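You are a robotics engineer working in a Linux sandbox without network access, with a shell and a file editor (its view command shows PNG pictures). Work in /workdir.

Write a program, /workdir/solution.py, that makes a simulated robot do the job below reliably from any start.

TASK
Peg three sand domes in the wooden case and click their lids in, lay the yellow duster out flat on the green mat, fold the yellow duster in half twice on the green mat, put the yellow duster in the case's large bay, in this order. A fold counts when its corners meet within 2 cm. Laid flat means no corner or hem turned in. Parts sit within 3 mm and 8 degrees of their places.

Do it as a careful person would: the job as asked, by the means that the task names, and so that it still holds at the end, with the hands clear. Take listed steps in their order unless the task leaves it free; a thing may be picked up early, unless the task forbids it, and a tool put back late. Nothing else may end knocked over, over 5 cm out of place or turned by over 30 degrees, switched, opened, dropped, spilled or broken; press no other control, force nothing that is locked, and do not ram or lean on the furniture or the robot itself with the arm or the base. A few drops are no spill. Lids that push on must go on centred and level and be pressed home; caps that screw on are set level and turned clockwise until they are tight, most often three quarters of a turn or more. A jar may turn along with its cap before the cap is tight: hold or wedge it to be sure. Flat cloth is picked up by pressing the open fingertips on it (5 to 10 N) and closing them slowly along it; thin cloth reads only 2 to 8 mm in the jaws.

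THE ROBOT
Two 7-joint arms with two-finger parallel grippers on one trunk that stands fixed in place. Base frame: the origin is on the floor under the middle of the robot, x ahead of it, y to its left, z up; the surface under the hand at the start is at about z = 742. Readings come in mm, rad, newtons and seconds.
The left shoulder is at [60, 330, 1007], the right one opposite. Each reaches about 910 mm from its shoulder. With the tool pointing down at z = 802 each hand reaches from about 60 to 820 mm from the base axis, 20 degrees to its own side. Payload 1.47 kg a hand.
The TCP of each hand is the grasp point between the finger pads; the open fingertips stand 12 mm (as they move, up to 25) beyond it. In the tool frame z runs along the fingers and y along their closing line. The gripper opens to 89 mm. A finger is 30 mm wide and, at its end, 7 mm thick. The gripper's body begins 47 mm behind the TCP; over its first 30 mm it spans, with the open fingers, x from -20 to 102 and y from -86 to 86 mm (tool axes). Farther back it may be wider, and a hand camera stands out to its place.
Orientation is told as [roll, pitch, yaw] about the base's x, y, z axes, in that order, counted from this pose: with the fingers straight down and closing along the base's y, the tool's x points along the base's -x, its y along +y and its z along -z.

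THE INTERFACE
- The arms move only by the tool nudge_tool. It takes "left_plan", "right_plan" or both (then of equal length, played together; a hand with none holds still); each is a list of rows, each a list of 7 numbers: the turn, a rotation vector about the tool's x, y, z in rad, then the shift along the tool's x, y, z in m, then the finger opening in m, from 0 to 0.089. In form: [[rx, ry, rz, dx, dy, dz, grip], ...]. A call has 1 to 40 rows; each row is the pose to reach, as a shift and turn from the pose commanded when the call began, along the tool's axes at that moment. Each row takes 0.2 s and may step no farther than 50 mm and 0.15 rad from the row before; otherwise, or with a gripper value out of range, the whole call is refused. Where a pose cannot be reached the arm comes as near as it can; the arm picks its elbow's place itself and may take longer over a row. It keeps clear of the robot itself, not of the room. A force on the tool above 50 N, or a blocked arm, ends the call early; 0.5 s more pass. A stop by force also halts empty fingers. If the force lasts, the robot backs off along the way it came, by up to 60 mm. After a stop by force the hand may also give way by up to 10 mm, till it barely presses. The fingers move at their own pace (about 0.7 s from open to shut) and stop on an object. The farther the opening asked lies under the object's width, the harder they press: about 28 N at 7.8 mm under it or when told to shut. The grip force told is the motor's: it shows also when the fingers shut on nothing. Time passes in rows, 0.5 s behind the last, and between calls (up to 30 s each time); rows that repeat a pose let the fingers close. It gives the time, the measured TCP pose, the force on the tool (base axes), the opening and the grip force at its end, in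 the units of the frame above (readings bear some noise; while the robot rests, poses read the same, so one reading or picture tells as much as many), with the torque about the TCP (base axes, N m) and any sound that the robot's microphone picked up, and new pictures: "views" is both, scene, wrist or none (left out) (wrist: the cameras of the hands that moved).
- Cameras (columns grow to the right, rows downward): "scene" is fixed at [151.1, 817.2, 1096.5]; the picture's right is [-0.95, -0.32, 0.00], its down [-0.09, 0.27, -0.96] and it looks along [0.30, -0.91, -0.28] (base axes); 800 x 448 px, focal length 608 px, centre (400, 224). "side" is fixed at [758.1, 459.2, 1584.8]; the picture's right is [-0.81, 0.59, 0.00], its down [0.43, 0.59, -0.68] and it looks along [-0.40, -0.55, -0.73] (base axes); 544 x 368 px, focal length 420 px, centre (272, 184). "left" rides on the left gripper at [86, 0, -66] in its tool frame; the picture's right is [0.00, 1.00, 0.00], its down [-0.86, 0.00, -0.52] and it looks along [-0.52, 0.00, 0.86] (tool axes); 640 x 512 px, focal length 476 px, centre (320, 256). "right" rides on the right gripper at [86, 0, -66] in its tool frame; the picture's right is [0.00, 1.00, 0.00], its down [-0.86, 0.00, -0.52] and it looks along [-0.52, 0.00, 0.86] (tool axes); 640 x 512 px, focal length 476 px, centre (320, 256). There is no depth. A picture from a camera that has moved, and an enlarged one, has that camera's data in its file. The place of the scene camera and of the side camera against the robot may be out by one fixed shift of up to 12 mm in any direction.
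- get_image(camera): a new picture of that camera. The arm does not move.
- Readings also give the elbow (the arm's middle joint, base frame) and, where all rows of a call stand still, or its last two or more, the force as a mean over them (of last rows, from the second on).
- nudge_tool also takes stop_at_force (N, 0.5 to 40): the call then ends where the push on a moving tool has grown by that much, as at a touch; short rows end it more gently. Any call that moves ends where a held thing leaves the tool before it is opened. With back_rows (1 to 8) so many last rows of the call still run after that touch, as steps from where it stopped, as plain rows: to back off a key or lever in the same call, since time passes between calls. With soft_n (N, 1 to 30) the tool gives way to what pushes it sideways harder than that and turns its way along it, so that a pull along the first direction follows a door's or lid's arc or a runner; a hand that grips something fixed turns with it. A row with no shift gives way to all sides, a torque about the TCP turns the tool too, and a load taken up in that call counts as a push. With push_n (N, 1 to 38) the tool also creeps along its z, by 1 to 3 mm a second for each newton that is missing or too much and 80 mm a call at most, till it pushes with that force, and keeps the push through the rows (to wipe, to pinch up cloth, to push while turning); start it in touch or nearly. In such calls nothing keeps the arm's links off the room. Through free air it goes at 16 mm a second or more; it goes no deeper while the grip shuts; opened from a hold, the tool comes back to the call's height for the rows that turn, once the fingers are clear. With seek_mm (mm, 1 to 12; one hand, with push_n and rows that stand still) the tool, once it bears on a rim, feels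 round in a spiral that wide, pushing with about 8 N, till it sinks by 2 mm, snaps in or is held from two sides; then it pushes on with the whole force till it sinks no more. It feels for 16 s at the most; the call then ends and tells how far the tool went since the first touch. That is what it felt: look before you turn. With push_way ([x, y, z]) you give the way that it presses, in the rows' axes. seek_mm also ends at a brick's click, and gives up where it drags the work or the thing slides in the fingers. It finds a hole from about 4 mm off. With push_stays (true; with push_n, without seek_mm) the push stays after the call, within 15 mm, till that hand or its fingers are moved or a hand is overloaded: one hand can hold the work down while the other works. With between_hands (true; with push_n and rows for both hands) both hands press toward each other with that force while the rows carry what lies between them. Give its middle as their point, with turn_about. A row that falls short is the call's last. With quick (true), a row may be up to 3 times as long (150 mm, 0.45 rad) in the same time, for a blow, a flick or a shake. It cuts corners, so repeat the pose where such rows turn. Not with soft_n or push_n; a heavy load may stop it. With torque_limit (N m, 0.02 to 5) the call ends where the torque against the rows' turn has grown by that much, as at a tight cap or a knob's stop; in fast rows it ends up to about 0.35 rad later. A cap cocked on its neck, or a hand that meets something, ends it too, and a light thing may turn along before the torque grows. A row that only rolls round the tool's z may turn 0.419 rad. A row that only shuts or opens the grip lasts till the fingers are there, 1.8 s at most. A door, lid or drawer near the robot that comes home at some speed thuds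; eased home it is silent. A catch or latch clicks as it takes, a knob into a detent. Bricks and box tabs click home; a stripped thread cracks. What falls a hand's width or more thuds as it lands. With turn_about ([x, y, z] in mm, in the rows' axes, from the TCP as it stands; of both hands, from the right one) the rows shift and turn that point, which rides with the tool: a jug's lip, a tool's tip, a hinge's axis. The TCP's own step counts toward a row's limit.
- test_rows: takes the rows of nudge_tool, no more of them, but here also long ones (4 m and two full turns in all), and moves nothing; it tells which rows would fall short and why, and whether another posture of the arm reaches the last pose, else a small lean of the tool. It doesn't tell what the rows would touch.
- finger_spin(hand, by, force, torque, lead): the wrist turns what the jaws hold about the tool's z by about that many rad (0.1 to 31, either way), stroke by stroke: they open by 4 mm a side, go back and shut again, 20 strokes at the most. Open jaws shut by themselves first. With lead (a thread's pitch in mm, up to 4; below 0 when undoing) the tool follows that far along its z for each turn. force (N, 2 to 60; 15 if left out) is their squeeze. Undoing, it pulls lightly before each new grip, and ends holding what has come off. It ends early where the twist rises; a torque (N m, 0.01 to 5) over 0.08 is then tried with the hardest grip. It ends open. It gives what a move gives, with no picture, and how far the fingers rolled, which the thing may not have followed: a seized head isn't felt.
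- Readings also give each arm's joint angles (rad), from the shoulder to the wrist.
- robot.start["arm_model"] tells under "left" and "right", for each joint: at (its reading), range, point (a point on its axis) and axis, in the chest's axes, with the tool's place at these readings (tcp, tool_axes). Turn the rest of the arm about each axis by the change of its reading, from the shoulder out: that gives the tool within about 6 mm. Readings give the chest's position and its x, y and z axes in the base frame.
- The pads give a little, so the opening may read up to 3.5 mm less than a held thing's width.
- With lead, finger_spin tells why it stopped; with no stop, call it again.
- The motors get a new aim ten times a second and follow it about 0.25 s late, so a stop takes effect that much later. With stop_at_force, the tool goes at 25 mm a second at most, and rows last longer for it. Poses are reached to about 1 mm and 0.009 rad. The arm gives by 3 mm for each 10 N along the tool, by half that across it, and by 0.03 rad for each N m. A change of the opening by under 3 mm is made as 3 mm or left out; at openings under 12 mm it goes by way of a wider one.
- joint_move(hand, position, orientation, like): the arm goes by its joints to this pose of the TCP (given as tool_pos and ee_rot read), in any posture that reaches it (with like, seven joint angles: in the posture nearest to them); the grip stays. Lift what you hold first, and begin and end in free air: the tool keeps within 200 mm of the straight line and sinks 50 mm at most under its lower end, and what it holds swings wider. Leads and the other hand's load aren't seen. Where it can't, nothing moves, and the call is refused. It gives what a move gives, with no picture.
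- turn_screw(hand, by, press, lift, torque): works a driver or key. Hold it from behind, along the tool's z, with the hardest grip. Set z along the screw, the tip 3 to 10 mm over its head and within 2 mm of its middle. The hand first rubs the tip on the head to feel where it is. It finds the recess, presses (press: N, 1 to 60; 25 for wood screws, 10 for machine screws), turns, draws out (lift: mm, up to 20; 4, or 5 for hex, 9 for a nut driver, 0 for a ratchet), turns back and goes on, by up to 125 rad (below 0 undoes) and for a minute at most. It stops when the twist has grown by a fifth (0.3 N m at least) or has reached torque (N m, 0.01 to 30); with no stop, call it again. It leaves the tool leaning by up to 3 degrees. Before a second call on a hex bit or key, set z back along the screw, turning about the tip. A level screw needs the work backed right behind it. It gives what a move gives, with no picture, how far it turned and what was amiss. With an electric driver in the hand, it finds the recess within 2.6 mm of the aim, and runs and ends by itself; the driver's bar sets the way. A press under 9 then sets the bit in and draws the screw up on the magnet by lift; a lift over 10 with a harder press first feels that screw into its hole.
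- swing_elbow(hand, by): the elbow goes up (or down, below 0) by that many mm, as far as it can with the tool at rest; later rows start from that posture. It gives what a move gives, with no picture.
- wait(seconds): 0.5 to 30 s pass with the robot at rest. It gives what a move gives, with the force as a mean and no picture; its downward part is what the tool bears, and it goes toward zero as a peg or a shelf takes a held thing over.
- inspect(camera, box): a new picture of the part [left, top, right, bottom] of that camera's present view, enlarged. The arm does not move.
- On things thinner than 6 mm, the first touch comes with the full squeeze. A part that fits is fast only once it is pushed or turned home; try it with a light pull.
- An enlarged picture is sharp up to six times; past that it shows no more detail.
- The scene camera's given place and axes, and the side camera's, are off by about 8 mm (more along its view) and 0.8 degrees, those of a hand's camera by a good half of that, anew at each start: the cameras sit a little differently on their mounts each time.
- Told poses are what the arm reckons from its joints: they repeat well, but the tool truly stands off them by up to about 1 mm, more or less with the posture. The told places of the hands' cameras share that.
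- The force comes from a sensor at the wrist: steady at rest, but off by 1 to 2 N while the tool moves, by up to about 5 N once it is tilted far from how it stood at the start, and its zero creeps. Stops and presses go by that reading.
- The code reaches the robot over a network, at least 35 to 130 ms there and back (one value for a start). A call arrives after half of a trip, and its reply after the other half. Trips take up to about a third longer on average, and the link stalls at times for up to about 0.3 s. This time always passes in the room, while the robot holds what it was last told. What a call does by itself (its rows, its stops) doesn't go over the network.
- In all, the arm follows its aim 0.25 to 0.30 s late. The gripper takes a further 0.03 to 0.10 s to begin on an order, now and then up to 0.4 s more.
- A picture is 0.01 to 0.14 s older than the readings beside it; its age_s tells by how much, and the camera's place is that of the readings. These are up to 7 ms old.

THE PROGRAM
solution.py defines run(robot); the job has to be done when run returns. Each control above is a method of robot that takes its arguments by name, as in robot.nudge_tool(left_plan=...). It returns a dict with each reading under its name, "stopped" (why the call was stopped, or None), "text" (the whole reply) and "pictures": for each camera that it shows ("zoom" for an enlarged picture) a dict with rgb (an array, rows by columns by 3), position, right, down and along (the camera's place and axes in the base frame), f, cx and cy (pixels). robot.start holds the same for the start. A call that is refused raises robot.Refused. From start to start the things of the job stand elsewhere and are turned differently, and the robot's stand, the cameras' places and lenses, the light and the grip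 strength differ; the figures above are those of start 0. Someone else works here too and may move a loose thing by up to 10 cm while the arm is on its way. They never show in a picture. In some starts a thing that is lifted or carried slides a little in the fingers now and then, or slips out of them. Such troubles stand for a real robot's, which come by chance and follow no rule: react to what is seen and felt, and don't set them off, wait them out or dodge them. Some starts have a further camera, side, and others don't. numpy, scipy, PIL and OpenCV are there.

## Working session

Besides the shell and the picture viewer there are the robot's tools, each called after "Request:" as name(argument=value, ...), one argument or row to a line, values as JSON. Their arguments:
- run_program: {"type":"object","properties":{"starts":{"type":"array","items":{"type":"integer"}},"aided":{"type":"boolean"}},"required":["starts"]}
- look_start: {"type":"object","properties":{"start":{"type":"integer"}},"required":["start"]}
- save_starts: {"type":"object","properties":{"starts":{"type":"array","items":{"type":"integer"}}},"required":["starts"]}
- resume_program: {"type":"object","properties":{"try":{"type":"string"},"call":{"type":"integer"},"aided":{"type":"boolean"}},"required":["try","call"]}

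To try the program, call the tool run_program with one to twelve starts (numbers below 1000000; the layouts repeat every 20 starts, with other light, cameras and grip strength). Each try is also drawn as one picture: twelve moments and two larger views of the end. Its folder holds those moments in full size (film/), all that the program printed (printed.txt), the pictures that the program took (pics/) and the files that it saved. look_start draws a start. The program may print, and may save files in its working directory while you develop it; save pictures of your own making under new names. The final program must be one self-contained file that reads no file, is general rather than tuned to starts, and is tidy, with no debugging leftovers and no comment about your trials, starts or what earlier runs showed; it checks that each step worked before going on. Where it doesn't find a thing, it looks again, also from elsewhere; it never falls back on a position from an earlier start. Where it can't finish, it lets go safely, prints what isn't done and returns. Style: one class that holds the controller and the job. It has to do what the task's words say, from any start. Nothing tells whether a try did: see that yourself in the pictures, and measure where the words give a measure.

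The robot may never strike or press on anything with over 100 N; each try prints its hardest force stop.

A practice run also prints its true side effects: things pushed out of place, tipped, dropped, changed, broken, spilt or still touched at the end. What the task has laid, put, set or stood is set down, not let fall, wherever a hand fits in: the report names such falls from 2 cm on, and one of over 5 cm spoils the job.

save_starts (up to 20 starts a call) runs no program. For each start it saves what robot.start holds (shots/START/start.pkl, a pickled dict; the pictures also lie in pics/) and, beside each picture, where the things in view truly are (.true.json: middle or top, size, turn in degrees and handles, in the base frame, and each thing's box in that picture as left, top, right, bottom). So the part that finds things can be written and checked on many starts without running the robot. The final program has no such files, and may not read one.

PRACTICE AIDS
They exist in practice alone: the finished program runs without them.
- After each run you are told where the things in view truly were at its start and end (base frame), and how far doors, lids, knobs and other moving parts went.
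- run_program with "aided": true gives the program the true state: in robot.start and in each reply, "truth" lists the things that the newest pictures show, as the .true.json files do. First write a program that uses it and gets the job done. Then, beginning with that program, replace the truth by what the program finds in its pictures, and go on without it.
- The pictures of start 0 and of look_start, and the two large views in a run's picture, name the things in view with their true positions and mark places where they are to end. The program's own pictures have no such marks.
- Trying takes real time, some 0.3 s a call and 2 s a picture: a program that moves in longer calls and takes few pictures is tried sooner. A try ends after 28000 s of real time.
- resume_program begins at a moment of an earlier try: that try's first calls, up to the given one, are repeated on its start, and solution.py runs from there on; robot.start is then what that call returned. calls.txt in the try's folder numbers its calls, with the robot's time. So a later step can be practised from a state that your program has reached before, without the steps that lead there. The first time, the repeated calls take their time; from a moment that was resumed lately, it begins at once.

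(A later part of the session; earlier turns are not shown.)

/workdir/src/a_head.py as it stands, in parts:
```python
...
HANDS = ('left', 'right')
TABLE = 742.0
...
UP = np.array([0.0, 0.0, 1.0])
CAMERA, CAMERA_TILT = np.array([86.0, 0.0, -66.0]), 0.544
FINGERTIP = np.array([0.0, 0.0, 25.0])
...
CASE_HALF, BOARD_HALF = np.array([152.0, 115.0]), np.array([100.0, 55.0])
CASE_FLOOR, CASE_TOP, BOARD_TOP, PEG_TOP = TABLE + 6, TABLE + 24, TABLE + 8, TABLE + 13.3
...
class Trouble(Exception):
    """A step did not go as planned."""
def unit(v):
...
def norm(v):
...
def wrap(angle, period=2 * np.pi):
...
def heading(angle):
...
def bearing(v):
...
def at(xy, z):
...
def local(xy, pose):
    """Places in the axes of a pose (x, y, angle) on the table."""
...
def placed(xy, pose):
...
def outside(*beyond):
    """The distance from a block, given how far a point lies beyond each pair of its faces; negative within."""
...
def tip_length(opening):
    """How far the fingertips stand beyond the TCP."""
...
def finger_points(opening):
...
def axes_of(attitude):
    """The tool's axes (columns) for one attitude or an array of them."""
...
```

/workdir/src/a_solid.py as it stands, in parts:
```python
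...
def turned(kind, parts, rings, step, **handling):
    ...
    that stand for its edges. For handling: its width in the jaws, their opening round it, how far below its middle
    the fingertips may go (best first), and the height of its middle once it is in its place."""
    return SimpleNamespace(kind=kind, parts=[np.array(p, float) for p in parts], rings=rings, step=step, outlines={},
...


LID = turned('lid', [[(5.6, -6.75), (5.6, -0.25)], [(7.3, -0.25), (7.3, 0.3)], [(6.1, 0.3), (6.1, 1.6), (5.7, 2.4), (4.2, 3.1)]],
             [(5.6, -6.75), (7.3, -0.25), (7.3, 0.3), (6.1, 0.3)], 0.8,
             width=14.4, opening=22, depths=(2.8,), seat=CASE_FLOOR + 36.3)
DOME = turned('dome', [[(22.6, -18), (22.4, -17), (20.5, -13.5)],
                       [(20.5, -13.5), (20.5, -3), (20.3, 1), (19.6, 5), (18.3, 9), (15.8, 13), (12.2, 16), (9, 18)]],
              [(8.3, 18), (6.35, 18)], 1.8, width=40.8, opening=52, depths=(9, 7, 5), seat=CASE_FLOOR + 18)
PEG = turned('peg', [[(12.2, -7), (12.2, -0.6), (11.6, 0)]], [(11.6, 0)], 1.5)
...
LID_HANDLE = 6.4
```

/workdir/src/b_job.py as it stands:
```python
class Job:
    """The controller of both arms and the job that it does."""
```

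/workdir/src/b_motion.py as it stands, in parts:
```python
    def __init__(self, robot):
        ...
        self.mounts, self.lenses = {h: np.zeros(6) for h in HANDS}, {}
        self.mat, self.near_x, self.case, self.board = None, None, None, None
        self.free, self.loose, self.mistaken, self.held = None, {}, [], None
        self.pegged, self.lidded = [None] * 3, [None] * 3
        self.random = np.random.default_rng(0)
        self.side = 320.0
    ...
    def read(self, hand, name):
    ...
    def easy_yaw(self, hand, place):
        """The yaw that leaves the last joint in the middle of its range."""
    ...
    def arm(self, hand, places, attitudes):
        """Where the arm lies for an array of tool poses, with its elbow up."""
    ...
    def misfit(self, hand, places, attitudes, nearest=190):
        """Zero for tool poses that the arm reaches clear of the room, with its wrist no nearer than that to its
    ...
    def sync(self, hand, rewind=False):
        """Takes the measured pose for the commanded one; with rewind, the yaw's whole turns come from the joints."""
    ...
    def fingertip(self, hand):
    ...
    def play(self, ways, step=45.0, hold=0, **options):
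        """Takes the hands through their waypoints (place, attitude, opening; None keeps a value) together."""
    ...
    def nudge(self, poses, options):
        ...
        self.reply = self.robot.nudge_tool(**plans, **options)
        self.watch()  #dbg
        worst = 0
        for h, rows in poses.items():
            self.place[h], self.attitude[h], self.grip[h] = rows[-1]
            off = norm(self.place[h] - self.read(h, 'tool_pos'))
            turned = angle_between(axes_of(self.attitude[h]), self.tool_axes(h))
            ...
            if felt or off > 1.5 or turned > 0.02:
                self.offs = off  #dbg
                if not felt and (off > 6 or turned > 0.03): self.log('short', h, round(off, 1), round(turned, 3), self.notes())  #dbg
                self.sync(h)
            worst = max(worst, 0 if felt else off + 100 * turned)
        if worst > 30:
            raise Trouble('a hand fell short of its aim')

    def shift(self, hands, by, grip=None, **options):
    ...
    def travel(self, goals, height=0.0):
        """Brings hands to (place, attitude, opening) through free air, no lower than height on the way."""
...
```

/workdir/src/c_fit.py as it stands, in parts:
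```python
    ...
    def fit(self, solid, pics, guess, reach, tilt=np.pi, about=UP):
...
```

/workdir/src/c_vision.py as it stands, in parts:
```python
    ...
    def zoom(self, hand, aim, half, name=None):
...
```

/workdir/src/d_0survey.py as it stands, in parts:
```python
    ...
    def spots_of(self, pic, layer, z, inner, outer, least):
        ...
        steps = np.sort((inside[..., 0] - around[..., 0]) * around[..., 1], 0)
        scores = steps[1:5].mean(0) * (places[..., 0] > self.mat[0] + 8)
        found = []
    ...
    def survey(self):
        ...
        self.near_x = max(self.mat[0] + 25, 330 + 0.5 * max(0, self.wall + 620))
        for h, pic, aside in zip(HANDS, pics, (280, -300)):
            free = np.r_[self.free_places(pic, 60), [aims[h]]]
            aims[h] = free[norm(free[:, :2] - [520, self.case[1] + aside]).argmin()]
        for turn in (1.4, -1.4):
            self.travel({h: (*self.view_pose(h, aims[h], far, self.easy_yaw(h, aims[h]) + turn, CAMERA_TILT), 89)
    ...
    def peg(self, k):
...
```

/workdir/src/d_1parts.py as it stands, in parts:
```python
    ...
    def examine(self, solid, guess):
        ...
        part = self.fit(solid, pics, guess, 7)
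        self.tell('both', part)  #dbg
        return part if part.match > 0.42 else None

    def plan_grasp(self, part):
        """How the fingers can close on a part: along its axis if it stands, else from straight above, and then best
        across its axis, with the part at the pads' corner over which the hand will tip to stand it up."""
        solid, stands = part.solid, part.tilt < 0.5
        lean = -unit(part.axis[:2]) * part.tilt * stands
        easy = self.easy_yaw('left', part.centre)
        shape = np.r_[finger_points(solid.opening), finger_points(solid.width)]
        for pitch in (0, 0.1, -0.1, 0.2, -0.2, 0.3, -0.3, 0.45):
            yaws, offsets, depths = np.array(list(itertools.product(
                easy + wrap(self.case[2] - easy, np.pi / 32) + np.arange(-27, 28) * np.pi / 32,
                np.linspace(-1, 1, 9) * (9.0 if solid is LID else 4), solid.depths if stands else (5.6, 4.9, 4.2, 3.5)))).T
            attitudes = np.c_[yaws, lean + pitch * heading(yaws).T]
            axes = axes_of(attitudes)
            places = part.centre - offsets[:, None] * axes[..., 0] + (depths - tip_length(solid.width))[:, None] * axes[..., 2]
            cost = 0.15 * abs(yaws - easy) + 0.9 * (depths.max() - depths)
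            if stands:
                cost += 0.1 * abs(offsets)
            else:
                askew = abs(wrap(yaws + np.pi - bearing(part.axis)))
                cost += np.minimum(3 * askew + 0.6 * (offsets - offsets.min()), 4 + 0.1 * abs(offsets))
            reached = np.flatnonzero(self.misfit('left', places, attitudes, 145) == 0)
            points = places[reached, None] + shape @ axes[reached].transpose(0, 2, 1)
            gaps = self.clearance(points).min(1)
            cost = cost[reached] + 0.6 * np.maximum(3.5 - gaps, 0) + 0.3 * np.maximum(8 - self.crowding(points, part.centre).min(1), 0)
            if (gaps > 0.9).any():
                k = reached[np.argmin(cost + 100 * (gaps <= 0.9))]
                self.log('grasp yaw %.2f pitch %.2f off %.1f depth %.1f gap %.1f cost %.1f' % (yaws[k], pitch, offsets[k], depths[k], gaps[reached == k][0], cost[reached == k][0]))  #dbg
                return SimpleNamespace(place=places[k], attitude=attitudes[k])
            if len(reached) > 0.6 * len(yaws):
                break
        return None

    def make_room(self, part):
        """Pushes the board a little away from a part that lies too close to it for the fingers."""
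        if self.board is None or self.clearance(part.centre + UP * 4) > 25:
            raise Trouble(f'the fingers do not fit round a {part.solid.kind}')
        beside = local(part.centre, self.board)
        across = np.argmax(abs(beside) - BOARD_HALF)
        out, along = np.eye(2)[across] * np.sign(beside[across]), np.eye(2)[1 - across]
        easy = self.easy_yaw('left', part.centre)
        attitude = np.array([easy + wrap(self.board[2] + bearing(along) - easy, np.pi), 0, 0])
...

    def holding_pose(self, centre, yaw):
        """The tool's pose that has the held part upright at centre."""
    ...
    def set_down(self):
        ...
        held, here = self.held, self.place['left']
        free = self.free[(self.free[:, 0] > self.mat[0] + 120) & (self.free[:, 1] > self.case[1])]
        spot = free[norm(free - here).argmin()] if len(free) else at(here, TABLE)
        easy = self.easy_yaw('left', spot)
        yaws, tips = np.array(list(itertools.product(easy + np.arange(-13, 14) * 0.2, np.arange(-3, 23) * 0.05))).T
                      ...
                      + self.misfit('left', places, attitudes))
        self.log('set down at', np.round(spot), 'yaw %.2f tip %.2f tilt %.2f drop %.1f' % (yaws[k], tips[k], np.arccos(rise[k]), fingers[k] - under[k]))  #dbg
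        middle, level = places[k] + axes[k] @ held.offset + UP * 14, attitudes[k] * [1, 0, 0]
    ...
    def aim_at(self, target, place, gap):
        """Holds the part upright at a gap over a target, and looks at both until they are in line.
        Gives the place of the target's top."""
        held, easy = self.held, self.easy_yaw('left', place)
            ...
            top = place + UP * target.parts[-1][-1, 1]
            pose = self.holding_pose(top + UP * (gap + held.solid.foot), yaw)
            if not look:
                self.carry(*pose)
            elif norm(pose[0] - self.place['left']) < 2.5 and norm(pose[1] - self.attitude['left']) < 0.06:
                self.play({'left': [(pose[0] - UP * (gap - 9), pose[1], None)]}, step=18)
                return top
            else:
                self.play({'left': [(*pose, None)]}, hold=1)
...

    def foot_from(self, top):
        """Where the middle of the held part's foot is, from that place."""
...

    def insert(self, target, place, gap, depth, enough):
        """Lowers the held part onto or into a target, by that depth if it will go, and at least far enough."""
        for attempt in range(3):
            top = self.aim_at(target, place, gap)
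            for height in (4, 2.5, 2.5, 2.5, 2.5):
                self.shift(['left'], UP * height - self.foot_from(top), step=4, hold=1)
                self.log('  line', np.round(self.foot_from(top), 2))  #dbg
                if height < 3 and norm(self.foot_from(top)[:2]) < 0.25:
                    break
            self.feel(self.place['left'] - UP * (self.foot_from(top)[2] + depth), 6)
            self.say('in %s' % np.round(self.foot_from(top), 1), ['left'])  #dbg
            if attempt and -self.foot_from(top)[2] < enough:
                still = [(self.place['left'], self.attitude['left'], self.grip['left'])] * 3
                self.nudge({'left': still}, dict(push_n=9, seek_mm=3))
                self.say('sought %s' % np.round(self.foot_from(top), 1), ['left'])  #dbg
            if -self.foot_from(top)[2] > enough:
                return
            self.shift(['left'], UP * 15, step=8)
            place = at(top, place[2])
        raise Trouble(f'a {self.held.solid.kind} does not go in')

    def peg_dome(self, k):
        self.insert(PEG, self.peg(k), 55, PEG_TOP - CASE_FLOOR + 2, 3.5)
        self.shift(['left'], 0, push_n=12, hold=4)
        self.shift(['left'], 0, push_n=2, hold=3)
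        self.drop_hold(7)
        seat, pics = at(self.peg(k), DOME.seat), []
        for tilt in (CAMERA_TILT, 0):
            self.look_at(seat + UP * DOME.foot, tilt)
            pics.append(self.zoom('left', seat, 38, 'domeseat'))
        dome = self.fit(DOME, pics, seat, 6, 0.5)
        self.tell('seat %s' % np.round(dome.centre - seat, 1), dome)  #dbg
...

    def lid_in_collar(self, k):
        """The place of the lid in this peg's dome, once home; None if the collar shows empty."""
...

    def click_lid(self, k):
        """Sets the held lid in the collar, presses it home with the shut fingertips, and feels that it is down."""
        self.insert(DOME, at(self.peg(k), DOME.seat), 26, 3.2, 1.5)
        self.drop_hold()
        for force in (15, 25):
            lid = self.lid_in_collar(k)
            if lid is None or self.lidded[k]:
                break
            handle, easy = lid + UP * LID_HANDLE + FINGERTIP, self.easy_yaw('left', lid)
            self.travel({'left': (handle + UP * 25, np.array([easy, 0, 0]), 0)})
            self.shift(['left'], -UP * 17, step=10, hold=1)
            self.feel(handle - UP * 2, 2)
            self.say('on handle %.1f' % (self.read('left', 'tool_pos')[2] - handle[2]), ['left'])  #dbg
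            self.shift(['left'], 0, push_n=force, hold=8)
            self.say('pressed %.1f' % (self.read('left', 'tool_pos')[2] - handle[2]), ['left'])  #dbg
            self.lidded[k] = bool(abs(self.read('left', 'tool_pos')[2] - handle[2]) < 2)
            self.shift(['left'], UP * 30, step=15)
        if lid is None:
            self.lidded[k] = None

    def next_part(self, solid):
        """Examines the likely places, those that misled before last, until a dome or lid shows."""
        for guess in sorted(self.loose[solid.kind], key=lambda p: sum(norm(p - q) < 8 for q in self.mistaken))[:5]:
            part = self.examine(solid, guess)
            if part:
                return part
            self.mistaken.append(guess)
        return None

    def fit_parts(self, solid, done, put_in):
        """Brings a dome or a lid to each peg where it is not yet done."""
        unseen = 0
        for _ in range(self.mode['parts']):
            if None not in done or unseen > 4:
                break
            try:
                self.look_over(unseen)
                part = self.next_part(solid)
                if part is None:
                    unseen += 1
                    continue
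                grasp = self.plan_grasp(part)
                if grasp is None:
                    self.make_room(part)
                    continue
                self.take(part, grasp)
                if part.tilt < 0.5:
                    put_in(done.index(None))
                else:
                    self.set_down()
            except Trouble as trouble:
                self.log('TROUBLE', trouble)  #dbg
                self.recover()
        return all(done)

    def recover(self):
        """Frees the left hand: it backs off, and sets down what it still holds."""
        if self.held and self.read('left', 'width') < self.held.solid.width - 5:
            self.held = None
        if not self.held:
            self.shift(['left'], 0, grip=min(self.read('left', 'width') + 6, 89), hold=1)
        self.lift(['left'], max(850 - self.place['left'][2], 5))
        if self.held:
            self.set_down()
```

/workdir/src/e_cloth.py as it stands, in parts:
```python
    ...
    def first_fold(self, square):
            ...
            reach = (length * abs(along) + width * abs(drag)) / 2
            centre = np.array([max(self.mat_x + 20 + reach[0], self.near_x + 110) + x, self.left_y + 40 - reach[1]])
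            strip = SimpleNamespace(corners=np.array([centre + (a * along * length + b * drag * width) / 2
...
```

```bash
cd /workdir && cat tools/mock.py | head -80; cat > /tmp/g.py <<'E'
import sys; sys.path[:0]=['/workdir','/workdir/tools']
from mock import *
m=Mock(2); j=Job(m); m.job=j; j.say=j.keep=lambda *a:None; j.watch=lambda:None; j.log=print
j.case=np.array([390,149.6,0.]); j.board=np.array([354.3,375,0.01]); j.wall=-532; j.mat=np.array([200,-502.]); j.loose={'dome':[],'lid':[]}; j.pegged=[True]*3
t=np.radians(128.4); part=SimpleNamespace(solid=LID,centre=np.array([261.1,272.8,747.4]),axis=np.r_[np.sin(t)*heading(-0.61),np.cos(t)],tilt=t)
shape=np.r_[finger_points(22),finger_points(14.4)]
for pitch in (0,0.1,-0.1,0.2,-0.2):
  for yaw in (-np.pi/2,-1.5*np.pi):
    for off in (-9,9):
      o=np.r_[yaw,pitch*heading(yaw)]; ax=axes_of(o); p=part.centre-off*ax[:,0]+(4.2-tip_length(14.4))*ax[:,2]
      a=j.arm('left',p[None],o[None])
      print(pitch,round(yaw,2),off,'misfit',j.misfit('left',p[None],o[None],145).round(1),'span',a.span.round(),'bend',a.bend.round(2),'roll',a.roll.round(2),'gap',j.clearance(p+shape@ax.T).min().round(1))
E
python3 /tmp/g.py
```

```text
import sys,pickle,copy,time; sys.path[:0]=['/workdir','/workdir/tools']
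from solution import *
class Mock:
    class Refused(Exception): pass
    def __init__(s,k):
        s.start=pickle.load(open(f'/workdir/shots/{k}/start.pkl','rb')); s.start['truth']=json.load(open(f'/workdir/shots/{k}/pics/000_scene.true.json'))['things']
        s.r=copy.copy(s.start); s.job=None; s.worst=0; s.gap=1e9
        s.P={h:np.array(s.r[h+'_tool_pos']) for h in HANDS}; s.R={h:Rotation.from_euler('xyz',s.r[h+'_ee_rot']).as_matrix()@DOWN for h in HANDS}
    def out(s):
        s.r=copy.copy(s.r)
        for h in HANDS:
            s.r[h+'_tool_pos']=s.P[h].round(1).tolist(); s.r[h+'_ee_rot']=Rotation.from_matrix(s.R[h]@DOWN).as_euler('xyz').tolist()
        s.r['text']=''; s.r['right_elbow']=[0,0,0]; return s.r
    def nudge_tool(s,left_plan=None,right_plan=None,**kw):
        tr={}
        for h,pl in zip(HANDS,(left_plan,right_plan)):
            if pl is None: continue
            pl=np.array(pl); assert 1<=len(pl)<=40
            k=3 if kw.get('quick') else 1
            assert norm(np.diff(np.r_[[[0,0,0]],pl[:,3:6]],axis=0)).max()<=0.05*k
            Rs=Rotation.from_rotvec(np.r_[[[0,0,0]],pl[:,:3]]); assert (Rs[:-1].inv()*Rs[1:]).magnitude().max()<=0.15*k
            assert 0<=pl[:,6].min() and pl[:,6].max()<=0.089
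            Ps=s.P[h]+pl[:,3:6]@s.R[h].T*1000; Ms=s.R[h]@Rs[1:].as_matrix()
            y=s.job.attitude[h][0]; os=[]
            for M in Ms: os.append(attitude_of(M,y)); y=os[-1][0]
            m=s.job.misfit(h,Ps,np.array(os))
            if m.max()>12:
                i=m.argmax(); a=s.job.arm(h,Ps[i:i+1],np.array(os[i:i+1])); print('   MISFIT',h,round(m.max()),Ps[i].round(),os[i].round(2),'span',a.span.round(),'bend',a.bend.round(2),'roll',a.roll.round(2),'wall',s.job.wall_shortfall(h,a).round(),kw)
            tr[h]=[SimpleNamespace(place=p,attitude=o) for p,o in zip(Ps,os)]
            s.P[h],s.R[h]=Ps[-1],Ms[-1]; g=pl[-1,6]*1000
            s.r[h+'_width']=max(g,4); s.r[h+'_finger_force']=20 if g<1.6 else 0
        n=len(next(iter(tr.values())))
        for h in HANDS: tr.setdefault(h,[SimpleNamespace(place=s.P[h],attitude=s.job.attitude[h])]*n)
        g=[s.job.arms_gap(a,b) for a,b in zip(tr['left'],tr['right'])]
        if min(g)<-5: i=int(np.argmin(g)); print('   GAP',round(min(g)),tr['left'][i].place.round(),tr['right'][i].place.round(),kw)
        s.r['t']+=0.2*n+0.5
        return s.out()
    def joint_move(s,hand,position,orientation,like):
        s.P[hand]=np.array(position); s.R[hand]=Rotation.from_euler('xyz',orientation).as_matrix()@DOWN; s.r[hand+'_joint angles']=like; return s.out()
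    def get_image(s,camera):
        if camera=='scene': return s.start
        R=s.R[camera]; p=dict(position=s.P[camera]+R@CAMERA,right=R[:,1],down=R@[-.856,0,-.517],along=R@[-.517,0,.856],f=476,cx=320,cy=256)
        im=np.full((512,640,3),(70,110,90),np.uint8); poly=s.polys.pop(0) if len(s.polys)>1 else s.polys[0]
        cv2.fillPoly(im,[(project(p,np.c_[poly,np.full(len(poly),744)])*8).astype(np.int32)],(200,160,45),cv2.LINE_AA,3); p['rgb']=im
        return {'pictures':{camera:p}}
def rect(c,a,l,w): return np.array([c+heading(a)*i*l/2+perp(heading(a))*k*w/2 for i,k in((1,1),(-1,1),(-1,-1),(1,-1))])
if __name__=='__main__':
  import os; os.chdir('/workdir/tmp')
  for k in map(int,sys.argv[1:]):
    m=Mock(k); j=Job(m); m.job=j; j.say=lambda *a:None; j.keep=lambda *a:None; j.cloth_truth=lambda:None
    c=j.thing('wooden case')['centre']; j.mock=1; x0=max(c[0]-166,330+0.5*max(0,c[1]-70)); yl=c[1]-170; d=np.array(j.thing('yellow duster')['centre'][:2]); o=np.array([x0,yl])
    dr=-perp(heading(2.45))
    m.polys=[d+np.array([[-130,0],[-30,-60],[90,-50],[130,10],[0,60]]), o+np.array([[80,-70],[40,-180],[290,-390],[150,-100]]),
      o+np.array([[5,10],[5,-400],[100,-380],[270,-170]]), *[o+np.array([[320,-20],[300,0],[0,0],[0,-320],[290,-320],[320,-290]])]*2, rect(o+[160,-160],0,320,320),
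      rect(o+[130,-130],2.4,320,160), rect(o+[60,-75]+heading(-.25)*75,-.25,160,160)]
    print('=====',k,c); t=time.time(); j.cloth_test(); print('cpu',time.time()-t)
0 -1.57 -9 misfit [13.9] span [131.] bend [0.44] roll [-1.81] gap 1.2
0 -1.57 9 misfit [8.9] span [136.] bend [0.43] roll [-1.89] gap -4.8
0 -4.71 -9 misfit [8.9] span [136.] bend [0.43] roll [1.25] gap -4.8
0 -4.71 9 misfit [13.9] span [131.] bend [0.44] roll [1.34] gap 1.2
0.1 -1.57 -9 misfit [18.] span [127.] bend [0.41] roll [-1.59] gap -1.1
0.1 -1.57 9 misfit [15.3] span [130.] bend [0.41] roll [-1.67] gap -3.4
0.1 -4.71 -9 misfit [0.] span [147.] bend [0.46] roll [1.04] gap -7.1
0.1 -4.71 9 misfit [5.3] span [140.] bend [0.47] roll [1.12] gap 0.7
-0.1 -1.57 -9 misfit [5.3] span [140.] bend [0.47] roll [-2.02] gap 0.7
-0.1 -1.57 9 misfit [0.] span [147.] bend [0.46] roll [-2.1] gap -7.1
-0.1 -4.71 -9 misfit [15.3] span [130.] bend [0.41] roll [1.47] gap -3.4
-0.1 -4.71 9 misfit [18.] span [127.] bend [0.41] roll [1.56] gap -1.1
0.2 -1.57 -9 misfit [17.] span [128.] bend [0.4] roll [-1.33] gap -3.4
0.2 -1.57 9 misfit [16.7] span [128.] bend [0.4] roll [-1.43] gap -2.8
0.2 -4.71 -9 misfit [8.3] span [161.] bend [0.5] roll [0.84] gap -9.4
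0.2 -4.71 9 misfit [4.8] span [152.] bend [0.52] roll [0.92] gap -0.6
-0.2 -1.57 -9 misfit [0.] span [152.] bend [0.52] roll [-2.22] gap -0.6
-0.2 -1.57 9 misfit [0.] span [161.] bend [0.5] roll [-2.3] gap -9.4
-0.2 -4.71 -9 misfit [16.7] span [128.] bend [0.4] roll [1.71] gap -2.8
-0.2 -4.71 9 misfit [17.] span [128.] bend [0.4] roll [1.81] gap -3.4
```

```bash
cd /workdir && python3 - <<'E'
import re
def sub(path, old, new, count=1):
    s=open(path).read(); assert old in s, (path, old[:60]); open(path,'w').write(s.replace(old,new,count))
sub('src/d_0survey.py', """        for h, pic, aside in zip(HANDS, pics, (280, -300)):
            free = np.r_[self.free_places(pic, 60), [aims[h]]]
            aims[h] = free[norm(free[:, :2] - [520, self.case[1] + aside]).argmin()]
""", """        self.left_y = self.case[1] - 170
        for h, aside in zip(HANDS, (280, -300)):
            free = np.concatenate([self.free_places(pic, 60) for pic in pics if pic['hand'] == h])
            if len(free):
                aims[h] = free[norm(free[:, :2] - [520, self.case[1] + aside]).argmin()]
""")
sub('src/e_cloth.py','self.mat_x','self.mat[0]')
sub('src/b_motion.py', "self.mat, self.near_x, self.case, self.board = None, None, None, None", "self.mat, self.near_x, self.left_y, self.case, self.board = None, None, None, None, None")
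sub('src/b_motion.py', "        self.random = np", "        self.snaps, self.board_pushes = 0, 0\n        self.random = np")
sub('src/b_motion.py', """        self.watch()  #dbg
        worst = 0
""", """        self.watch()  #dbg
        self.snaps += any(line.startswith('heard') and 'snap' in line for line in self.reply['text'].split('\\n'))
        worst = 0
""")
sub('src/b_motion.py', """                self.offs = off  #dbg
""", "")
sub('src/b_motion.py', """                self.sync(h)
            worst""", """                self.sync(h)
            else:
                self.place[h] = 0.65 * self.place[h] + 0.35 * self.read(h, 'tool_pos')
            worst""")
sub('src/a_solid.py','depths=(2.8,)','depths=(3.7,)')
s=open('src/d_1parts.py').read()
a=s.index("    def plan_grasp"); b=s.index("    def holding_pose")
s=s[:a]+'''    def plan_grasp(self, part):
        """How the fingers can close on a part: along its axis if it stands, else from straight above, and then best
        across its axis, with the part at the pads' corner over which the hand will tip to stand it up.
        The hand leans only as far as the arm needs it to."""
        solid, stands = part.solid, part.tilt < 0.5
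        easy = self.easy_yaw('left', part.centre)
        shape = np.r_[finger_points(solid.opening), finger_points(solid.width)]
        yaws, offsets, depths = np.array(list(itertools.product(
            easy + wrap(self.case[2] - easy, np.pi / 32) + np.arange(-27, 28) * np.pi / 32,
            np.linspace(-1, 1, 9) * (9.0 if solid is LID else 4), solid.depths if stands else (5.6, 4.9, 4.2, 3.5)))).T
        cost = 0.15 * abs(yaws - easy) + 0.9 * (depths.max() - depths)
        if stands:
            cost += 0.1 * abs(offsets)
        else:
            askew = abs(wrap(yaws + np.pi - bearing(part.axis)))
            cost += np.minimum(3 * askew + 0.6 * (offsets - offsets.min()), 4 + 0.1 * abs(offsets))
        for pitch, inward in ((0, 0), (0.1, 0), (-0.1, 0), (0, 0.06), (0.2, 0), (-0.2, 0), (0, 0.12), (0.3, 0), (-0.3, 0), (0.45, 0)):
            attitudes = np.c_[yaws, pitch * heading(yaws).T + inward * heading(easy) - unit(part.axis[:2]) * part.tilt * stands]
            axes = axes_of(attitudes)
            places = part.centre - offsets[:, None] * axes[..., 0] + (depths - tip_length(solid.width))[:, None] * axes[..., 2]
            reached = np.flatnonzero(self.misfit('left', places, attitudes, 145) == 0)
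            points = places[reached, None] + shape @ axes[reached].transpose(0, 2, 1)
            gaps = self.clearance(points).min(1)
            if (gaps > 0.5).any():
                crowded = np.maximum(8 - self.crowding(points, part.centre).min(1), 0)
                k = reached[np.argmin(cost[reached] + 0.6 * np.maximum(3.5 - gaps, 0) + 0.3 * crowded + 100 * (gaps <= 0.5))]
                ways = [axes[k] @ [aside, 0, -2 * solid.foot - 18] for aside in (0, 3, -3, 6, -6)]
                rooms = [min(self.clearance(places[k] + np.linspace(0.15, 1, 9)[:, None, None] * way + shape @ axes[k].T).min(), 4)
                         for way in ways]
                self.log('grasp yaw %.2f pitch %.2f %.2f off %.1f depth %.1f gap %.1f cost %.1f' % (yaws[k], pitch, inward, offsets[k], depths[k], gaps[reached == k][0], cost[k]), np.round(rooms, 1))  #dbg
                return SimpleNamespace(place=places[k], attitude=attitudes[k], way=ways[np.argmax(rooms)], room=max(rooms))
        return None

    def make_room(self, part):
        """Pushes the board a little away from a part that lies close beside it; tells whether it did."""
        if self.board is None or self.board_pushes > 2:
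            return False
        beside = local(part.centre, self.board)
        if not 0 < outside(*(abs(beside) - BOARD_HALF)) < 32:
            return False
        across = np.argmax(abs(beside) - BOARD_HALF)
        out, along = np.eye(2)[across] * np.sign(beside[across]), np.eye(2)[1 - across]
        easy = self.easy_yaw('left', part.centre)
        attitude = np.array([easy + wrap(self.board[2] + bearing(along) - easy, np.pi), 0, 0])
        for share in sorted(np.linspace(-0.8, 0.8, 17), key=abs):
            start, end = (at(placed(BOARD_HALF * (out + share * along) + out * off, self.board), TABLE + 2.5) + FINGERTIP
                          for off in (10, -4))
            points = start + finger_points(0) @ axes_of(attitude).T
            if (min(self.clearance(points).min(), self.crowding(points, part.centre).min(), norm(points - part.centre).min() - 11) > 1.5
                    and self.misfit('left', start[None], attitude[None], 145)[0] < 10):
                self.board_pushes += 1
                self.travel({'left': (start + UP * 35, attitude, 0)}, 830)
                if not self.feel(start, 5):
                    self.feel(end, 12)
                    self.shift(['left'], 3 * unit(start - end))
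                self.shift(['left'], UP * 60)
                return True
        return False

    def feel(self, place, force, step=5):
        """Moves the left hand slowly to a place; tells whether it met something on the way."""
        self.play({'left': [(place, None, None)]}, step=step, stop_at_force=force)
        return bool(self.reply['stopped'])

    def take(self, part, grasp):
        solid, axes = part.solid, axes_of(grasp.attitude)
        self.travel({'left': (grasp.place + grasp.way + UP * 8, grasp.attitude, solid.opening)}, 830)
        self.play({'left': [(grasp.place + grasp.way, None, None)]}, hold=1)
        if self.feel(grasp.place, 6) and norm(self.place['left'] - grasp.place) > 1.7:
            raise Trouble(f'the fingers met something beside a {solid.kind}')
        self.play({'left': [(None, None, solid.width + 3), (None, None, solid.width - 1), (None, None, solid.width - 8)]}, hold=2)
        self.say('gripped %s' % np.round(self.read('left', 'tool_pos') - grasp.place, 1), ['left'])  #dbg
        if self.read('left', 'width') < solid.width - 5 or self.read('left', 'finger_force') < 4:
            raise Trouble(f'the fingers missed a {solid.kind}')
        offset = (part.centre - self.read('left', 'tool_pos')) @ axes * [1, 0, 1]
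        self.held = SimpleNamespace(solid=solid, offset=offset, axis=part.axis @ axes)
        self.play({'left': [(self.place['left'] + unit(grasp.way) * 14, None, None)]}, step=7)
        self.play({'left': [(at(self.place['left'], 835 + solid.foot), None, None)]}, step=25)

'''+s[b:]
s=s.replace('''        free = self.free[(self.free[:, 0] > self.mat[0] + 120) & (self.free[:, 1] > self.case[1])]
        spot = free[norm(free - here).argmin()] if len(free) else at(here, TABLE)
''','''        free = self.free[self.free[:, 0] > self.mat[0] + 100] if len(self.free) > 9 else np.array([at(here, TABLE)])
        spot = free[np.argmin(norm(free - here) + 9 * np.maximum(abs(norm((free - self.shoulder['left'])[:, :2]) - 440) - 130, 0))]
''').replace("np.arccos(rise[k]), fingers","np.arccos(min(rise[k], 1)), fingers")
s=s.replace('''        self.tell('both', part)  #dbg
''','''        self.tell('both', part)  #dbg
        gap = self.clearance(part.centre - UP * solid.foot)
        if part.tilt < 0.06 and abs(gap) < 2:
            part.centre = part.centre - UP * gap
''')
s=s.replace('''            pose = self.holding_pose(top + UP * (gap + held.solid.foot), yaw)
''','''            pose = self.holding_pose(top + UP * (gap + held.solid.foot), yaw)
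            if norm(pose[1][1:]) > held.solid.slant:
                raise Trouble(f'the {held.solid.kind} sits askew in the fingers')
''').replace('''                self.play({'left': [(pose[0] - UP * (gap - 9), pose[1], None)]}, step=18)
                return top
''','''                return top, pose[0] - UP * gap, pose[1]
''').replace('''        Gives the place of the target's top."""''','''        Gives the place of the target's top, and the tool's pose that has the part's foot on it."""''')
a=s.index("    def foot_from"); b=s.index("    def lid_in_collar")
s=s[:a]+'''    def insert(self, target, place, gap, depth, enough):
        """Lowers the held part onto or into a target, by that depth if it will go, and at least far enough.
        Where it bears on the rim, it is lifted and aimed again, a hair aside from the third time on."""
        for attempt in range(5):
            top, touch, attitude = self.aim_at(target, place, gap)
            touch = touch + at(0.5 * (attempt > 1) * heading(2.1 * attempt), 0)
            for height in (12, 8, 5, 3):
                self.play({'left': [(touch + UP * height, attitude, None)]}, step=18, hold=1)
                self.log('  line', np.round(self.read('left', 'tool_pos') - touch, 2))  #dbg
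            self.feel(touch - UP * depth, 4, step=1.5)
            self.say('in %s' % np.round(self.read('left', 'tool_pos') - touch, 1), ['left'])  #dbg
            if touch[2] - self.read('left', 'tool_pos')[2] > enough:
                return
            self.shift(['left'], UP * 15, step=8)
            place = at(top, place[2])
        raise Trouble(f'a {self.held.solid.kind} does not go in')

    def peg_dome(self, k):
        self.insert(PEG, self.peg(k), 55, PEG_TOP - CASE_FLOOR, 3.5)
        self.shift(['left'], 0, push_n=4, hold=4)
        self.drop_hold(7)
        seat, pics = at(self.peg(k), DOME.seat), []
        for tilt in (CAMERA_TILT, 0):
            self.look_at(seat + UP * DOME.foot, tilt)
            pics.append(self.zoom('left', seat, 38, 'domeseat'))
        dome = self.fit(DOME, pics, seat, 6, 0.5)
        self.tell('seat %s' % np.round(dome.centre - seat, 1), dome)  #dbg
        if dome.match > 0.3 and dome.tilt < 0.08 and norm(dome.centre[:2] - seat[:2]) < 8 and abs(dome.centre[2] - seat[2]) < 4:
            self.pegged[k] = True

'''+s[b:]
a=s.index("    def click_lid"); b=s.index("    def next_part")
s=s[:a]+'''    def click_lid(self, k):
        """Sets the held lid in the collar and presses it with the shut fingertips, harder each time, until it snaps.
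        The arm gives outward under a push, so the hand draws inward by as much."""
        snaps = self.snaps
        self.insert(DOME, at(self.peg(k), DOME.seat), 26, 2.6, 1.3)
        self.drop_hold()
        for force in (10, 16, 25, 0):
            lid = self.lid_in_collar(k)
            if lid is None or self.lidded[k] or not force:
                break
            handle, easy = lid + UP * LID_HANDLE + FINGERTIP, self.easy_yaw('left', lid)
            self.travel({'left': (handle + UP * 25, np.array([easy, 0, 0]), 0)})
            self.shift(['left'], -UP * 19, step=10, hold=1)
            self.feel(handle - UP * 2, 2, step=2)
            self.say('on handle %.1f' % (self.read('left', 'tool_pos')[2] - handle[2]), ['left'])  #dbg
            self.shift(['left'], at(0.12 * force * heading(easy), 0), push_n=force, step=0.4, hold=4)
            self.say('pressed %.1f' % (self.read('left', 'tool_pos')[2] - handle[2]), ['left'])  #dbg
            height = self.read('left', 'tool_pos')[2] - handle[2]
            self.lidded[k] = bool(abs(height) < 2.5 and (self.snaps > snaps or force > 20))
            self.shift(['left'], UP * 30, step=15)
        if lid is None:
            self.lidded[k] = None

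'''+s[b:]
a=s.index("    def fit_parts")
s=s[:a]+'''    def fit_parts(self, solid, done, put_in):
        """Brings a dome or a lid to each peg where it is not yet done."""
        unseen = 0
        for _ in range(self.mode['parts']):
            if None not in done or unseen > 4:
                break
            try:
                self.look_over(unseen)
                part = self.next_part(solid)
                if part is None:
                    unseen += 1
                    continue
                grasp = self.plan_grasp(part)
                if (grasp is None or grasp.room < 2) and self.make_room(part):
                    continue
                if grasp is None:
                    self.mistaken.append(part.guess)
                    unseen += 1
                    continue
                self.take(part, grasp)
                if part.tilt < 0.5:
                    put_in(done.index(None))
                else:
                    self.set_down()
            except Trouble as trouble:
                self.log('TROUBLE', trouble)  #dbg
                self.recover()
        return all(done)

    def recover(self):
        """Frees the left hand: it backs off, and sets down what it still holds."""
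        for _ in range(3):
            try:
                if self.held and self.read('left', 'width') < self.held.solid.width - 5:
                    self.held = None
                if not self.held:
                    self.shift(['left'], 0, grip=min(self.read('left', 'width') + 6, 89), hold=1)
                self.lift(['left'], max(850 - self.place['left'][2], 5))
                if self.held:
                    self.set_down()
                return
            except Trouble as trouble:
                self.log('TROUBLE again', trouble)  #dbg
                self.free = self.free[norm(self.free - self.fingertip('left') * [1, 1, 0] - UP * TABLE) > 60]
        raise Trouble('the left hand cannot be freed')
'''
s=s.replace('''            if part:
                return part
''','''            if part:
                part.guess = guess
                return part
''')
open('src/d_1parts.py','w').write(s)
sub('src/a_solid.py','seat=CASE_FLOOR + 36.3','slant=0.23, seat=CASE_FLOOR + 36.3')
sub('src/a_solid.py','seat=CASE_FLOOR + 18)','slant=0.55, seat=CASE_FLOOR + 18)')
sub('src/a_solid.py','''(best first), and the height of its middle once it is in its place."""''','''(best first), how far the hand may lean to put it in, and the height of its middle once
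    it is in its place."""''')
E
sed -i 's/if G is None: j.make_room(part); print(.ROOM.,end=..)/if (G is None or G.room<2) and j.make_room(part): print("ROOM",end="")\n        elif G is None: print("NONE",end="")/' tools/grasps.py
tools/build.sh x_parts.py && python3 tools/grasps.py 2>&1 | grep -v "off [-0-9.]* depth [0-9.]* gap [2-9].* \[4\. " | cut -c1-220
```

```text
lid 0 3 [302. 212. 756.] 0 grasp yaw -3.63 pitch 0.00 0.00 off 0.0 depth 3.7 gap 2.6 cost 0.0 [4 4 4 4 4] | 0.2 
lid 0 4 [245. 292. 749.] 0 grasp yaw -3.34 pitch 0.10 0.00 off -6.8 depth 3.7 gap 1.0 cost 0.7 [4 4 4 4 4] | 0.0    MISFIT left 32 [257. 290. 809.] [-3.34 -0.09  0.02] span [158.] bend [0.79] roll [-0.01] wall [0.] {'qui
   MISFIT left 35 [257. 290. 801.] [-3.34 -0.09  0.02] span [155.] bend [0.75] roll [-0.01] wall [0.] {}
   MISFIT left 44 [254. 290. 769.] [-3.34 -0.09  0.02] span [146.] bend [0.55] roll [-0.01] wall [0.] {'stop_at_force': 6}
   MISFIT left 44 [254. 290. 769.] [-3.34 -0.09  0.02] span [146.] bend [0.55] roll [-0.01] wall [0.] {}
   MISFIT left 42 [254. 290. 776.] [-3.34 -0.09  0.02] span [148.] bend [0.6] roll [-0.01] wall [0.] {}
   MISFIT left 36 [255. 290. 803.] [-3.34 -0.09  0.02] span [154.] bend [0.76] roll [-0.01] wall [0.] {}

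lid 0 5 [447. 198. 756.] 0 grasp yaw -3.44 pitch 0.00 0.00 off 0.0 depth 3.7 gap 2.6 cost 0.0 [4 4 4 4 4] | 0.2 
lid 11 3 [523. 386. 756.] 0 grasp yaw -3.04 pitch 0.00 0.00 off 0.0 depth 3.7 gap 2.6 cost 0.0 [4 4 4 4 4] | 0.2 
lid 11 4 [542. 340. 749.] 1 grasp yaw -1.87 pitch 0.00 0.00 off 0.0 depth 3.7 gap 3.2 cost 0.2 [3.8 3.3 4.  2.9 2.4] | 0.1 
lid 11 5 [437. 400. 749.] 74 grasp yaw -3.14 pitch 0.00 0.00 off 9.0 depth 5.6 gap 1.2 cost 4.9 [1.2 0.7 1.6 0.3 2.1] | 0.7 set down at [426. 400. 742.] yaw -2.95 tip -0.15 tilt 1.14 drop -1.5 | 
lid 13 3 [561. 211. 750.] 9 1.2 ROOM
lid 13 4 [471. 174. 748.] 129 4.3 ROOM
lid 13 5 [434. 319. 749.] 0 grasp yaw -4.71 pitch 0.00 0.00 off 4.5 depth 3.7 gap 3.5 cost 0.7 [3.8 3.4 4.  2.9 4. ] | 0.2 
lid 16 3 [348. 314. 749.] 0 grasp yaw -3.14 pitch 0.00 0.00 off 9.0 depth 3.7 gap 2.0 cost 0.9 [2.1 1.7 2.4 1.5 2.8] | 0.1 
lid 16 4 [464. 278. 747.] 147 grasp yaw -4.71 pitch 0.00 0.00 off 2.2 depth 4.2 gap 1.1 cost 5.7 [ 1.2 -0.9  1.6 -2.3  2.1] | 0.6 set down at [464. 283. 742.] yaw -3.26 tip 0.05 tilt 2.54 drop -0.2 | 
lid 16 5 [555. 305. 757.] 0 grasp yaw -3.14 pitch 0.00 0.00 off 0.0 depth 3.7 gap 3.0 cost 0.0 [4 4 4 4 4] | 0.1 
lid 17 3 [342. 290. 749.] 0 grasp yaw -3.14 pitch 0.00 0.00 off 4.5 depth 3.7 gap 3.1 cost 0.5 [3.1 2.7 3.6 2.2 4. ] | 0.2 
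lid 17 4 [463. 186. 749.] 74 4.6 ROOM
lid 17 5 [578. 212. 747.] 147 grasp yaw -2.26 pitch 0.00 0.00 off -9.0 depth 4.2 gap 0.9 cost 1.5 [4 4 4 4 4] | 0.6 set down at [583. 219. 742.] yaw -4.55 tip 1.10 tilt 1.47 drop -0.5 | 
lid 19 3 [375. 251. 757.] 1 grasp yaw -3.24 pitch 0.00 0.00 off 0.0 depth 3.7 gap 3.1 cost 0.0 [4 4 4 4 4] | 0.1 
lid 19 4 [340. 237. 757.] 0 grasp yaw -3.24 pitch 0.00 0.00 off 0.0 depth 3.7 gap 3.0 cost 0.0 [4 4 4 4 4] | 0.1 
lid 19 5 [432. 176. 750.] 74 grasp yaw -1.47 pitch 0.00 0.00 off -9.0 depth 5.6 gap 2.4 cost 3.3 [3.4 3.9 1.9 3.9 0.2] | 0.6 set down at [431. 186. 742.] yaw -4.71 tip 1.10 tilt 0.95 drop -1.0 | 
lid 2 3 [261. 273. 748.] 129 2.4 ROOM
lid 2 4 [337. 418. 749.] 0 grasp yaw -1.57 pitch 0.00 0.00 off -4.5 depth 3.7 gap 2.8 cost 0.6 [3.5 3.9 3.  4.  2.6] | 0.1 
lid 2 5 [397. 359. 756.] 0 grasp yaw -3.04 pitch 0.00 0.00 off 0.0 depth 3.7 gap 2.8 cost 0.0 [4 4 4 4 4] | 0.1 
lid 6 3 [311. 174. 756.] 0 grasp yaw -3.73 pitch 0.00 0.00 off 0.0 depth 3.7 gap 2.6 cost 0.0 [4 4 4 4 4] | 0.1 
lid 6 4 [364. 158. 756.] 0 grasp yaw -3.63 pitch 0.00 0.00 off 0.0 depth 3.7 gap 2.6 cost 0.0 [4 4 4 4 4] | 0.2 
lid 6 5 [474. 169. 757.] 0 grasp yaw -3.53 pitch 0.00 0.00 off 0.0 depth 3.7 gap 3.2 cost 0.0 [4 4 4 4 4] | 0.2 
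lid 9 3 [241. 308. 749.] 0 grasp yaw -3.24 pitch 0.20 0.00 off 9.0 depth 3.7 gap 1.9 cost 0.9 [4 4 4 4 4] | 0.1    MISFIT left 20 [243. 308. 810.] [-3.24 -0.2   0.02] span [170.] bend [0.9] roll [-0.01] wall [0.] {'quick
   MISFIT left 23 [243. 308. 802.] [-3.24 -0.2   0.02] span [167.] bend [0.86] roll [-0.01] wall [0.] {}
   MISFIT left 36 [236. 309. 771.] [-3.24 -0.2   0.02] span [154.] bend [0.69] roll [-0.01] wall [0.] {'stop_at_force': 6}
   MISFIT left 36 [236. 309. 771.] [-3.24 -0.2   0.02] span [154.] bend [0.69] roll [-0.01] wall [0.] {}
   MISFIT left 34 [238. 309. 778.] [-3.24 -0.2   0.02] span [156.] bend [0.73] roll [-0.01] wall [0.] {}
   MISFIT left 26 [239. 309. 804.] [-3.24 -0.2   0.02] span [164.] bend [0.88] roll [-0.01] wall [0.] {}

lid 9 4 [382. 355. 756.] 0 grasp yaw -3.04 pitch 0.00 0.00 off 0.0 depth 3.7 gap 2.4 cost 0.0 [4 4 4 4 4] | 0.2 
lid 9 5 [305. 360. 756.] 0 grasp yaw -3.04 pitch 0.00 0.00 off 0.0 depth 3.7 gap 2.5 cost 0.0 [4 4 4 4 4] | 0.2    MISFIT left 12 [305. 360. 809.] [-3.04 -0.    0.  ] span [178.] bend [0.62] roll [0.02] wall [0.] {}
   MISFIT left 18 [305. 360. 777.] [-3.04 -0.    0.  ] span [172.] bend [0.44] roll [0.02] wall [0.] {'stop_at_force': 6}
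   MISFIT left 18 [305. 360. 777.] [-3.04 -0.    0.  ] span [172.] bend [0.44] roll [0.02] wall [0.] {}
   MISFIT left 18 [305. 360. 782.] [-3.04 -0.    0.  ] span [172.] bend [0.47] roll [0.02] wall [0.] {}
   MISFIT left 12 [305. 360. 808.] [-3.04 -0.    0.  ] span [178.] bend [0.62] roll [0.02] wall [0.] {}

dome 0 0 [304. 269. 767.] 0 grasp yaw -3.34 pitch 0.00 0.00 off 0.0 depth 9.0 gap 8.3 cost 0.0 [4 4 4 4 4] | 0.6    MISFIT left 13 [304. 269. 781.] [-3.34 -0.    0.  ] span [177.] bend [0.46] roll [-0.05] wall [0.] {'sto
   MISFIT left 13 [304. 269. 781.] [-3.34 -0.    0.  ] span [177.] bend [0.46] roll [-0.05] wall [0.] {}

dome 0 1 [372. 266. 768.] 0 grasp yaw -3.34 pitch 0.00 0.00 off 0.0 depth 9.0 gap 8.5 cost 0.0 [4 4 4 4 4] | 0.5 
dome 0 2 [449. 255. 768.] 1 grasp yaw -3.34 pitch 0.00 0.00 off 0.0 depth 9.0 gap 8.6 cost 0.0 [4 4 4 4 4] | 0.5 
dome 11 0 [432. 451. 764.] 14 grasp yaw -2.85 pitch 0.10 0.00 off 0.0 depth 9.0 gap 8.3 cost 0.0 [4 4 4 4 4] | 0.2 
dome 11 1 [548. 442. 768.] 1 grasp yaw -2.95 pitch 0.00 0.00 off 0.0 depth 9.0 gap 8.6 cost 0.0 [4 4 4 4 4] | 0.5 
dome 11 2 [615. 466. 768.] 0 grasp yaw -2.95 pitch 0.00 0.00 off 0.0 depth 9.0 gap 8.6 cost 0.0 [4 4 4 4 4] | 0.5 
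dome 13 0 [368. 292. 768.] 0 grasp yaw -3.83 pitch 0.00 0.00 off 0.0 depth 9.0 gap 8.8 cost 0.1 [4 4 4 4 4] | 0.5 
dome 13 1 [367. 218. 768.] 0 grasp yaw -3.83 pitch 0.00 0.00 off 0.0 depth 9.0 gap 8.6 cost 0.1 [4 4 4 4 4] | 0.5 
dome 13 2 [552. 291. 768.] 0 grasp yaw -3.24 pitch 0.00 0.00 off 0.0 depth 9.0 gap 9.0 cost 0.0 [4 4 4 4 4] | 0.5 
dome 16 0 [354. 413. 765.] 16 grasp yaw -2.85 pitch 0.10 0.00 off 0.0 depth 9.0 gap 8.2 cost 0.0 [4 4 4 4 4] | 0.2 
dome 16 1 [495. 422. 765.] 17 grasp yaw -2.95 pitch 0.00 0.00 off 0.0 depth 9.0 gap 5.6 cost 0.0 [4 4 4 4 4] | 0.5 
dome 16 2 [575. 386. 766.] 17 grasp yaw -3.04 pitch 0.00 0.00 off 0.0 depth 9.0 gap 9.6 cost 0.0 [4 4 4 4 4] | 0.5 
dome 17 0 [400. 205. 768.] 0 grasp yaw -3.93 pitch 0.00 0.00 off 0.0 depth 9.0 gap 6.9 cost 0.1 [4 4 4 4 4] | 0.5 
dome 17 1 [411. 279. 768.] 0 grasp yaw -2.55 pitch 0.00 0.00 off 0.0 depth 9.0 gap 8.8 cost 0.1 [4 4 4 4 4] | 0.5 
dome 17 2 [523. 274. 768.] 0 grasp yaw -3.24 pitch 0.00 0.00 off 0.0 depth 9.0 gap 9.0 cost 0.0 [4 4 4 4 4] | 0.5 
dome 19 0 [251. 276. 769.] 0 grasp yaw -3.44 pitch 0.10 0.00 off 0.0 depth 9.0 gap 7.9 cost 0.0 [4 4 4 4 4] | 0.2    MISFIT left 13 [258. 274. 836.] [-3.44 -0.1   0.03] span [177.] bend [0.93] roll [0.01] wall [0.] {}
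   MISFIT left 37 [253. 275. 783.] [-3.44 -0.1   0.03] span [153.] bend [0.65] roll [0.01] wall [0.] {'stop_at_force': 6}
   MISFIT left 37 [253. 275. 783.] [-3.44 -0.1   0.03] span [153.] bend [0.65] roll [0.01] wall [0.] {}
   MISFIT left 35 [253. 275. 787.] [-3.44 -0.1   0.03] span [155.] bend [0.67] roll [0.01] wall [0.] {}
   MISFIT left 26 [254. 275. 815.] [-3.44 -0.1   0.03] span [164.] bend [0.84] roll [0.01] wall [0.] {}

dome 19 1 [319. 279. 769.] 1 grasp yaw -3.44 pitch 0.00 0.00 off 0.0 depth 9.0 gap 9.6 cost 0.0 [4 4 4 4 4] | 0.5 
dome 19 2 [402. 322. 766.] 19 grasp yaw -3.14 pitch 0.00 0.00 off 0.0 depth 9.0 gap 6.0 cost 0.0 [4 4 4 4 4] | 0.4 
dome 2 0 [260. 416. 765.] 15 grasp yaw -2.75 pitch 0.00 0.00 off 0.0 depth 9.0 gap 6.7 cost 0.0 [4 4 4 4 4] | 0.5    MISFIT left 19 [259. 420. 779.] [-2.75  0.06 -0.26] span [171.] bend [0.58] roll [0.54] wall [0.] {'sto
   MISFIT left 19 [259. 420. 779.] [-2.75  0.06 -0.26] span [171.] bend [0.58] roll [0.54] wall [0.] {}
   MISFIT left 18 [259. 422. 786.] [-2.75  0.06 -0.26] span [172.] bend [0.62] roll [0.52] wall [0.] {}

dome 2 1 [331. 308. 768.] 0 grasp yaw -3.24 pitch 0.00 0.00 off 0.0 depth 9.0 gap 8.3 cost 0.0 [4 4 4 4 4] | 0.5 
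dome 2 2 [413. 415. 765.] 18 grasp yaw -2.95 pitch 0.00 0.00 off 0.0 depth 9.0 gap 5.1 cost 0.0 [4 4 4 4 4] | 0.4 
dome 6 0 [291. 218. 765.] 16 grasp yaw -3.63 pitch 0.10 0.00 off 0.0 depth 9.0 gap 8.2 cost 0.0 [4 4 4 4 4] | 0.1    MISFIT left 35 [278. 214. 840.] [-3.63  0.19  0.05] span [155.] bend [0.66] roll [-0.23] wall [0.] {'qu
   MISFIT left 38 [278. 214. 832.] [-3.63  0.19  0.05] span [152.] bend [0.62] roll [-0.23] wall [0.] {}
   MISFIT left 43 [285. 216. 798.] [-3.63  0.19  0.05] span [147.] bend [0.39] roll [-0.26] wall [0.] {'stop_at_force': 6}
   MISFIT left 42 [289. 217. 779.] [-3.63  0.19  0.05] span [148.] bend [0.26] roll [-0.3] wall [0.] {}
   MISFIT left 43 [286. 216. 792.] [-3.63  0.19  0.05] span [147.] bend [0.35] roll [-0.27] wall [0.] {}
   MISFIT left 39 [286. 216. 813.] [-3.63  0.19  0.05] span [151.] bend [0.48] roll [-0.23] wall [0.] {}

dome 6 1 [405. 272. 764.] 15 grasp yaw -3.34 pitch 0.00 0.00 off 0.0 depth 9.0 gap 6.1 cost 0.0 [4 4 4 4 4] | 0.4 
dome 6 2 [472. 227. 768.] 1 grasp yaw -3.34 pitch 0.00 0.00 off 0.0 depth 9.0 gap 9.0 cost 0.0 [4 4 4 4 4] | 0.5 
dome 9 0 [247. 399. 765.] 17 grasp yaw -2.75 pitch 0.30 0.00 off 0.0 depth 9.0 gap 8.2 cost 0.0 [4 4 4 4 4] | 0.2    MISFIT left 13 [247. 413. 840.] [-2.75 -0.   -0.21] span [177.] bend [0.96] roll [0.3] wall [0.] {'quic
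   MISFIT left 17 [247. 413. 832.] [-2.75 -0.   -0.21] span [173.] bend [0.92] roll [0.3] wall [0.] {}
   MISFIT left 39 [247. 402. 779.] [-2.75 -0.   -0.21] span [151.] bend [0.62] roll [0.33] wall [0.] {'stop_at_force': 6}
   MISFIT left 39 [247. 402. 779.] [-2.75 -0.   -0.21] span [151.] bend [0.62] roll [0.33] wall [0.] {}
   MISFIT left 38 [247. 403. 784.] [-2.75 -0.   -0.21] span [152.] bend [0.65] roll [0.32] wall [0.] {}
   MISFIT left 29 [247. 404. 813.] [-2.75 -0.   -0.21] span [161.] bend [0.82] roll [0.29] wall [0.] {}

dome 9 1 [387. 418. 765.] 16 grasp yaw -2.85 pitch 0.00 0.00 off 0.0 depth 9.0 gap 5.3 cost 0.0 [4 4 4 4 4] | 0.5 
dome 9 2 [452. 333. 768.] 1 grasp yaw -3.14 pitch 0.00 0.00 off 0.0 depth 9.0 gap 9.0 cost 0.0 [4 4 4 4 4] | 0.5 
```

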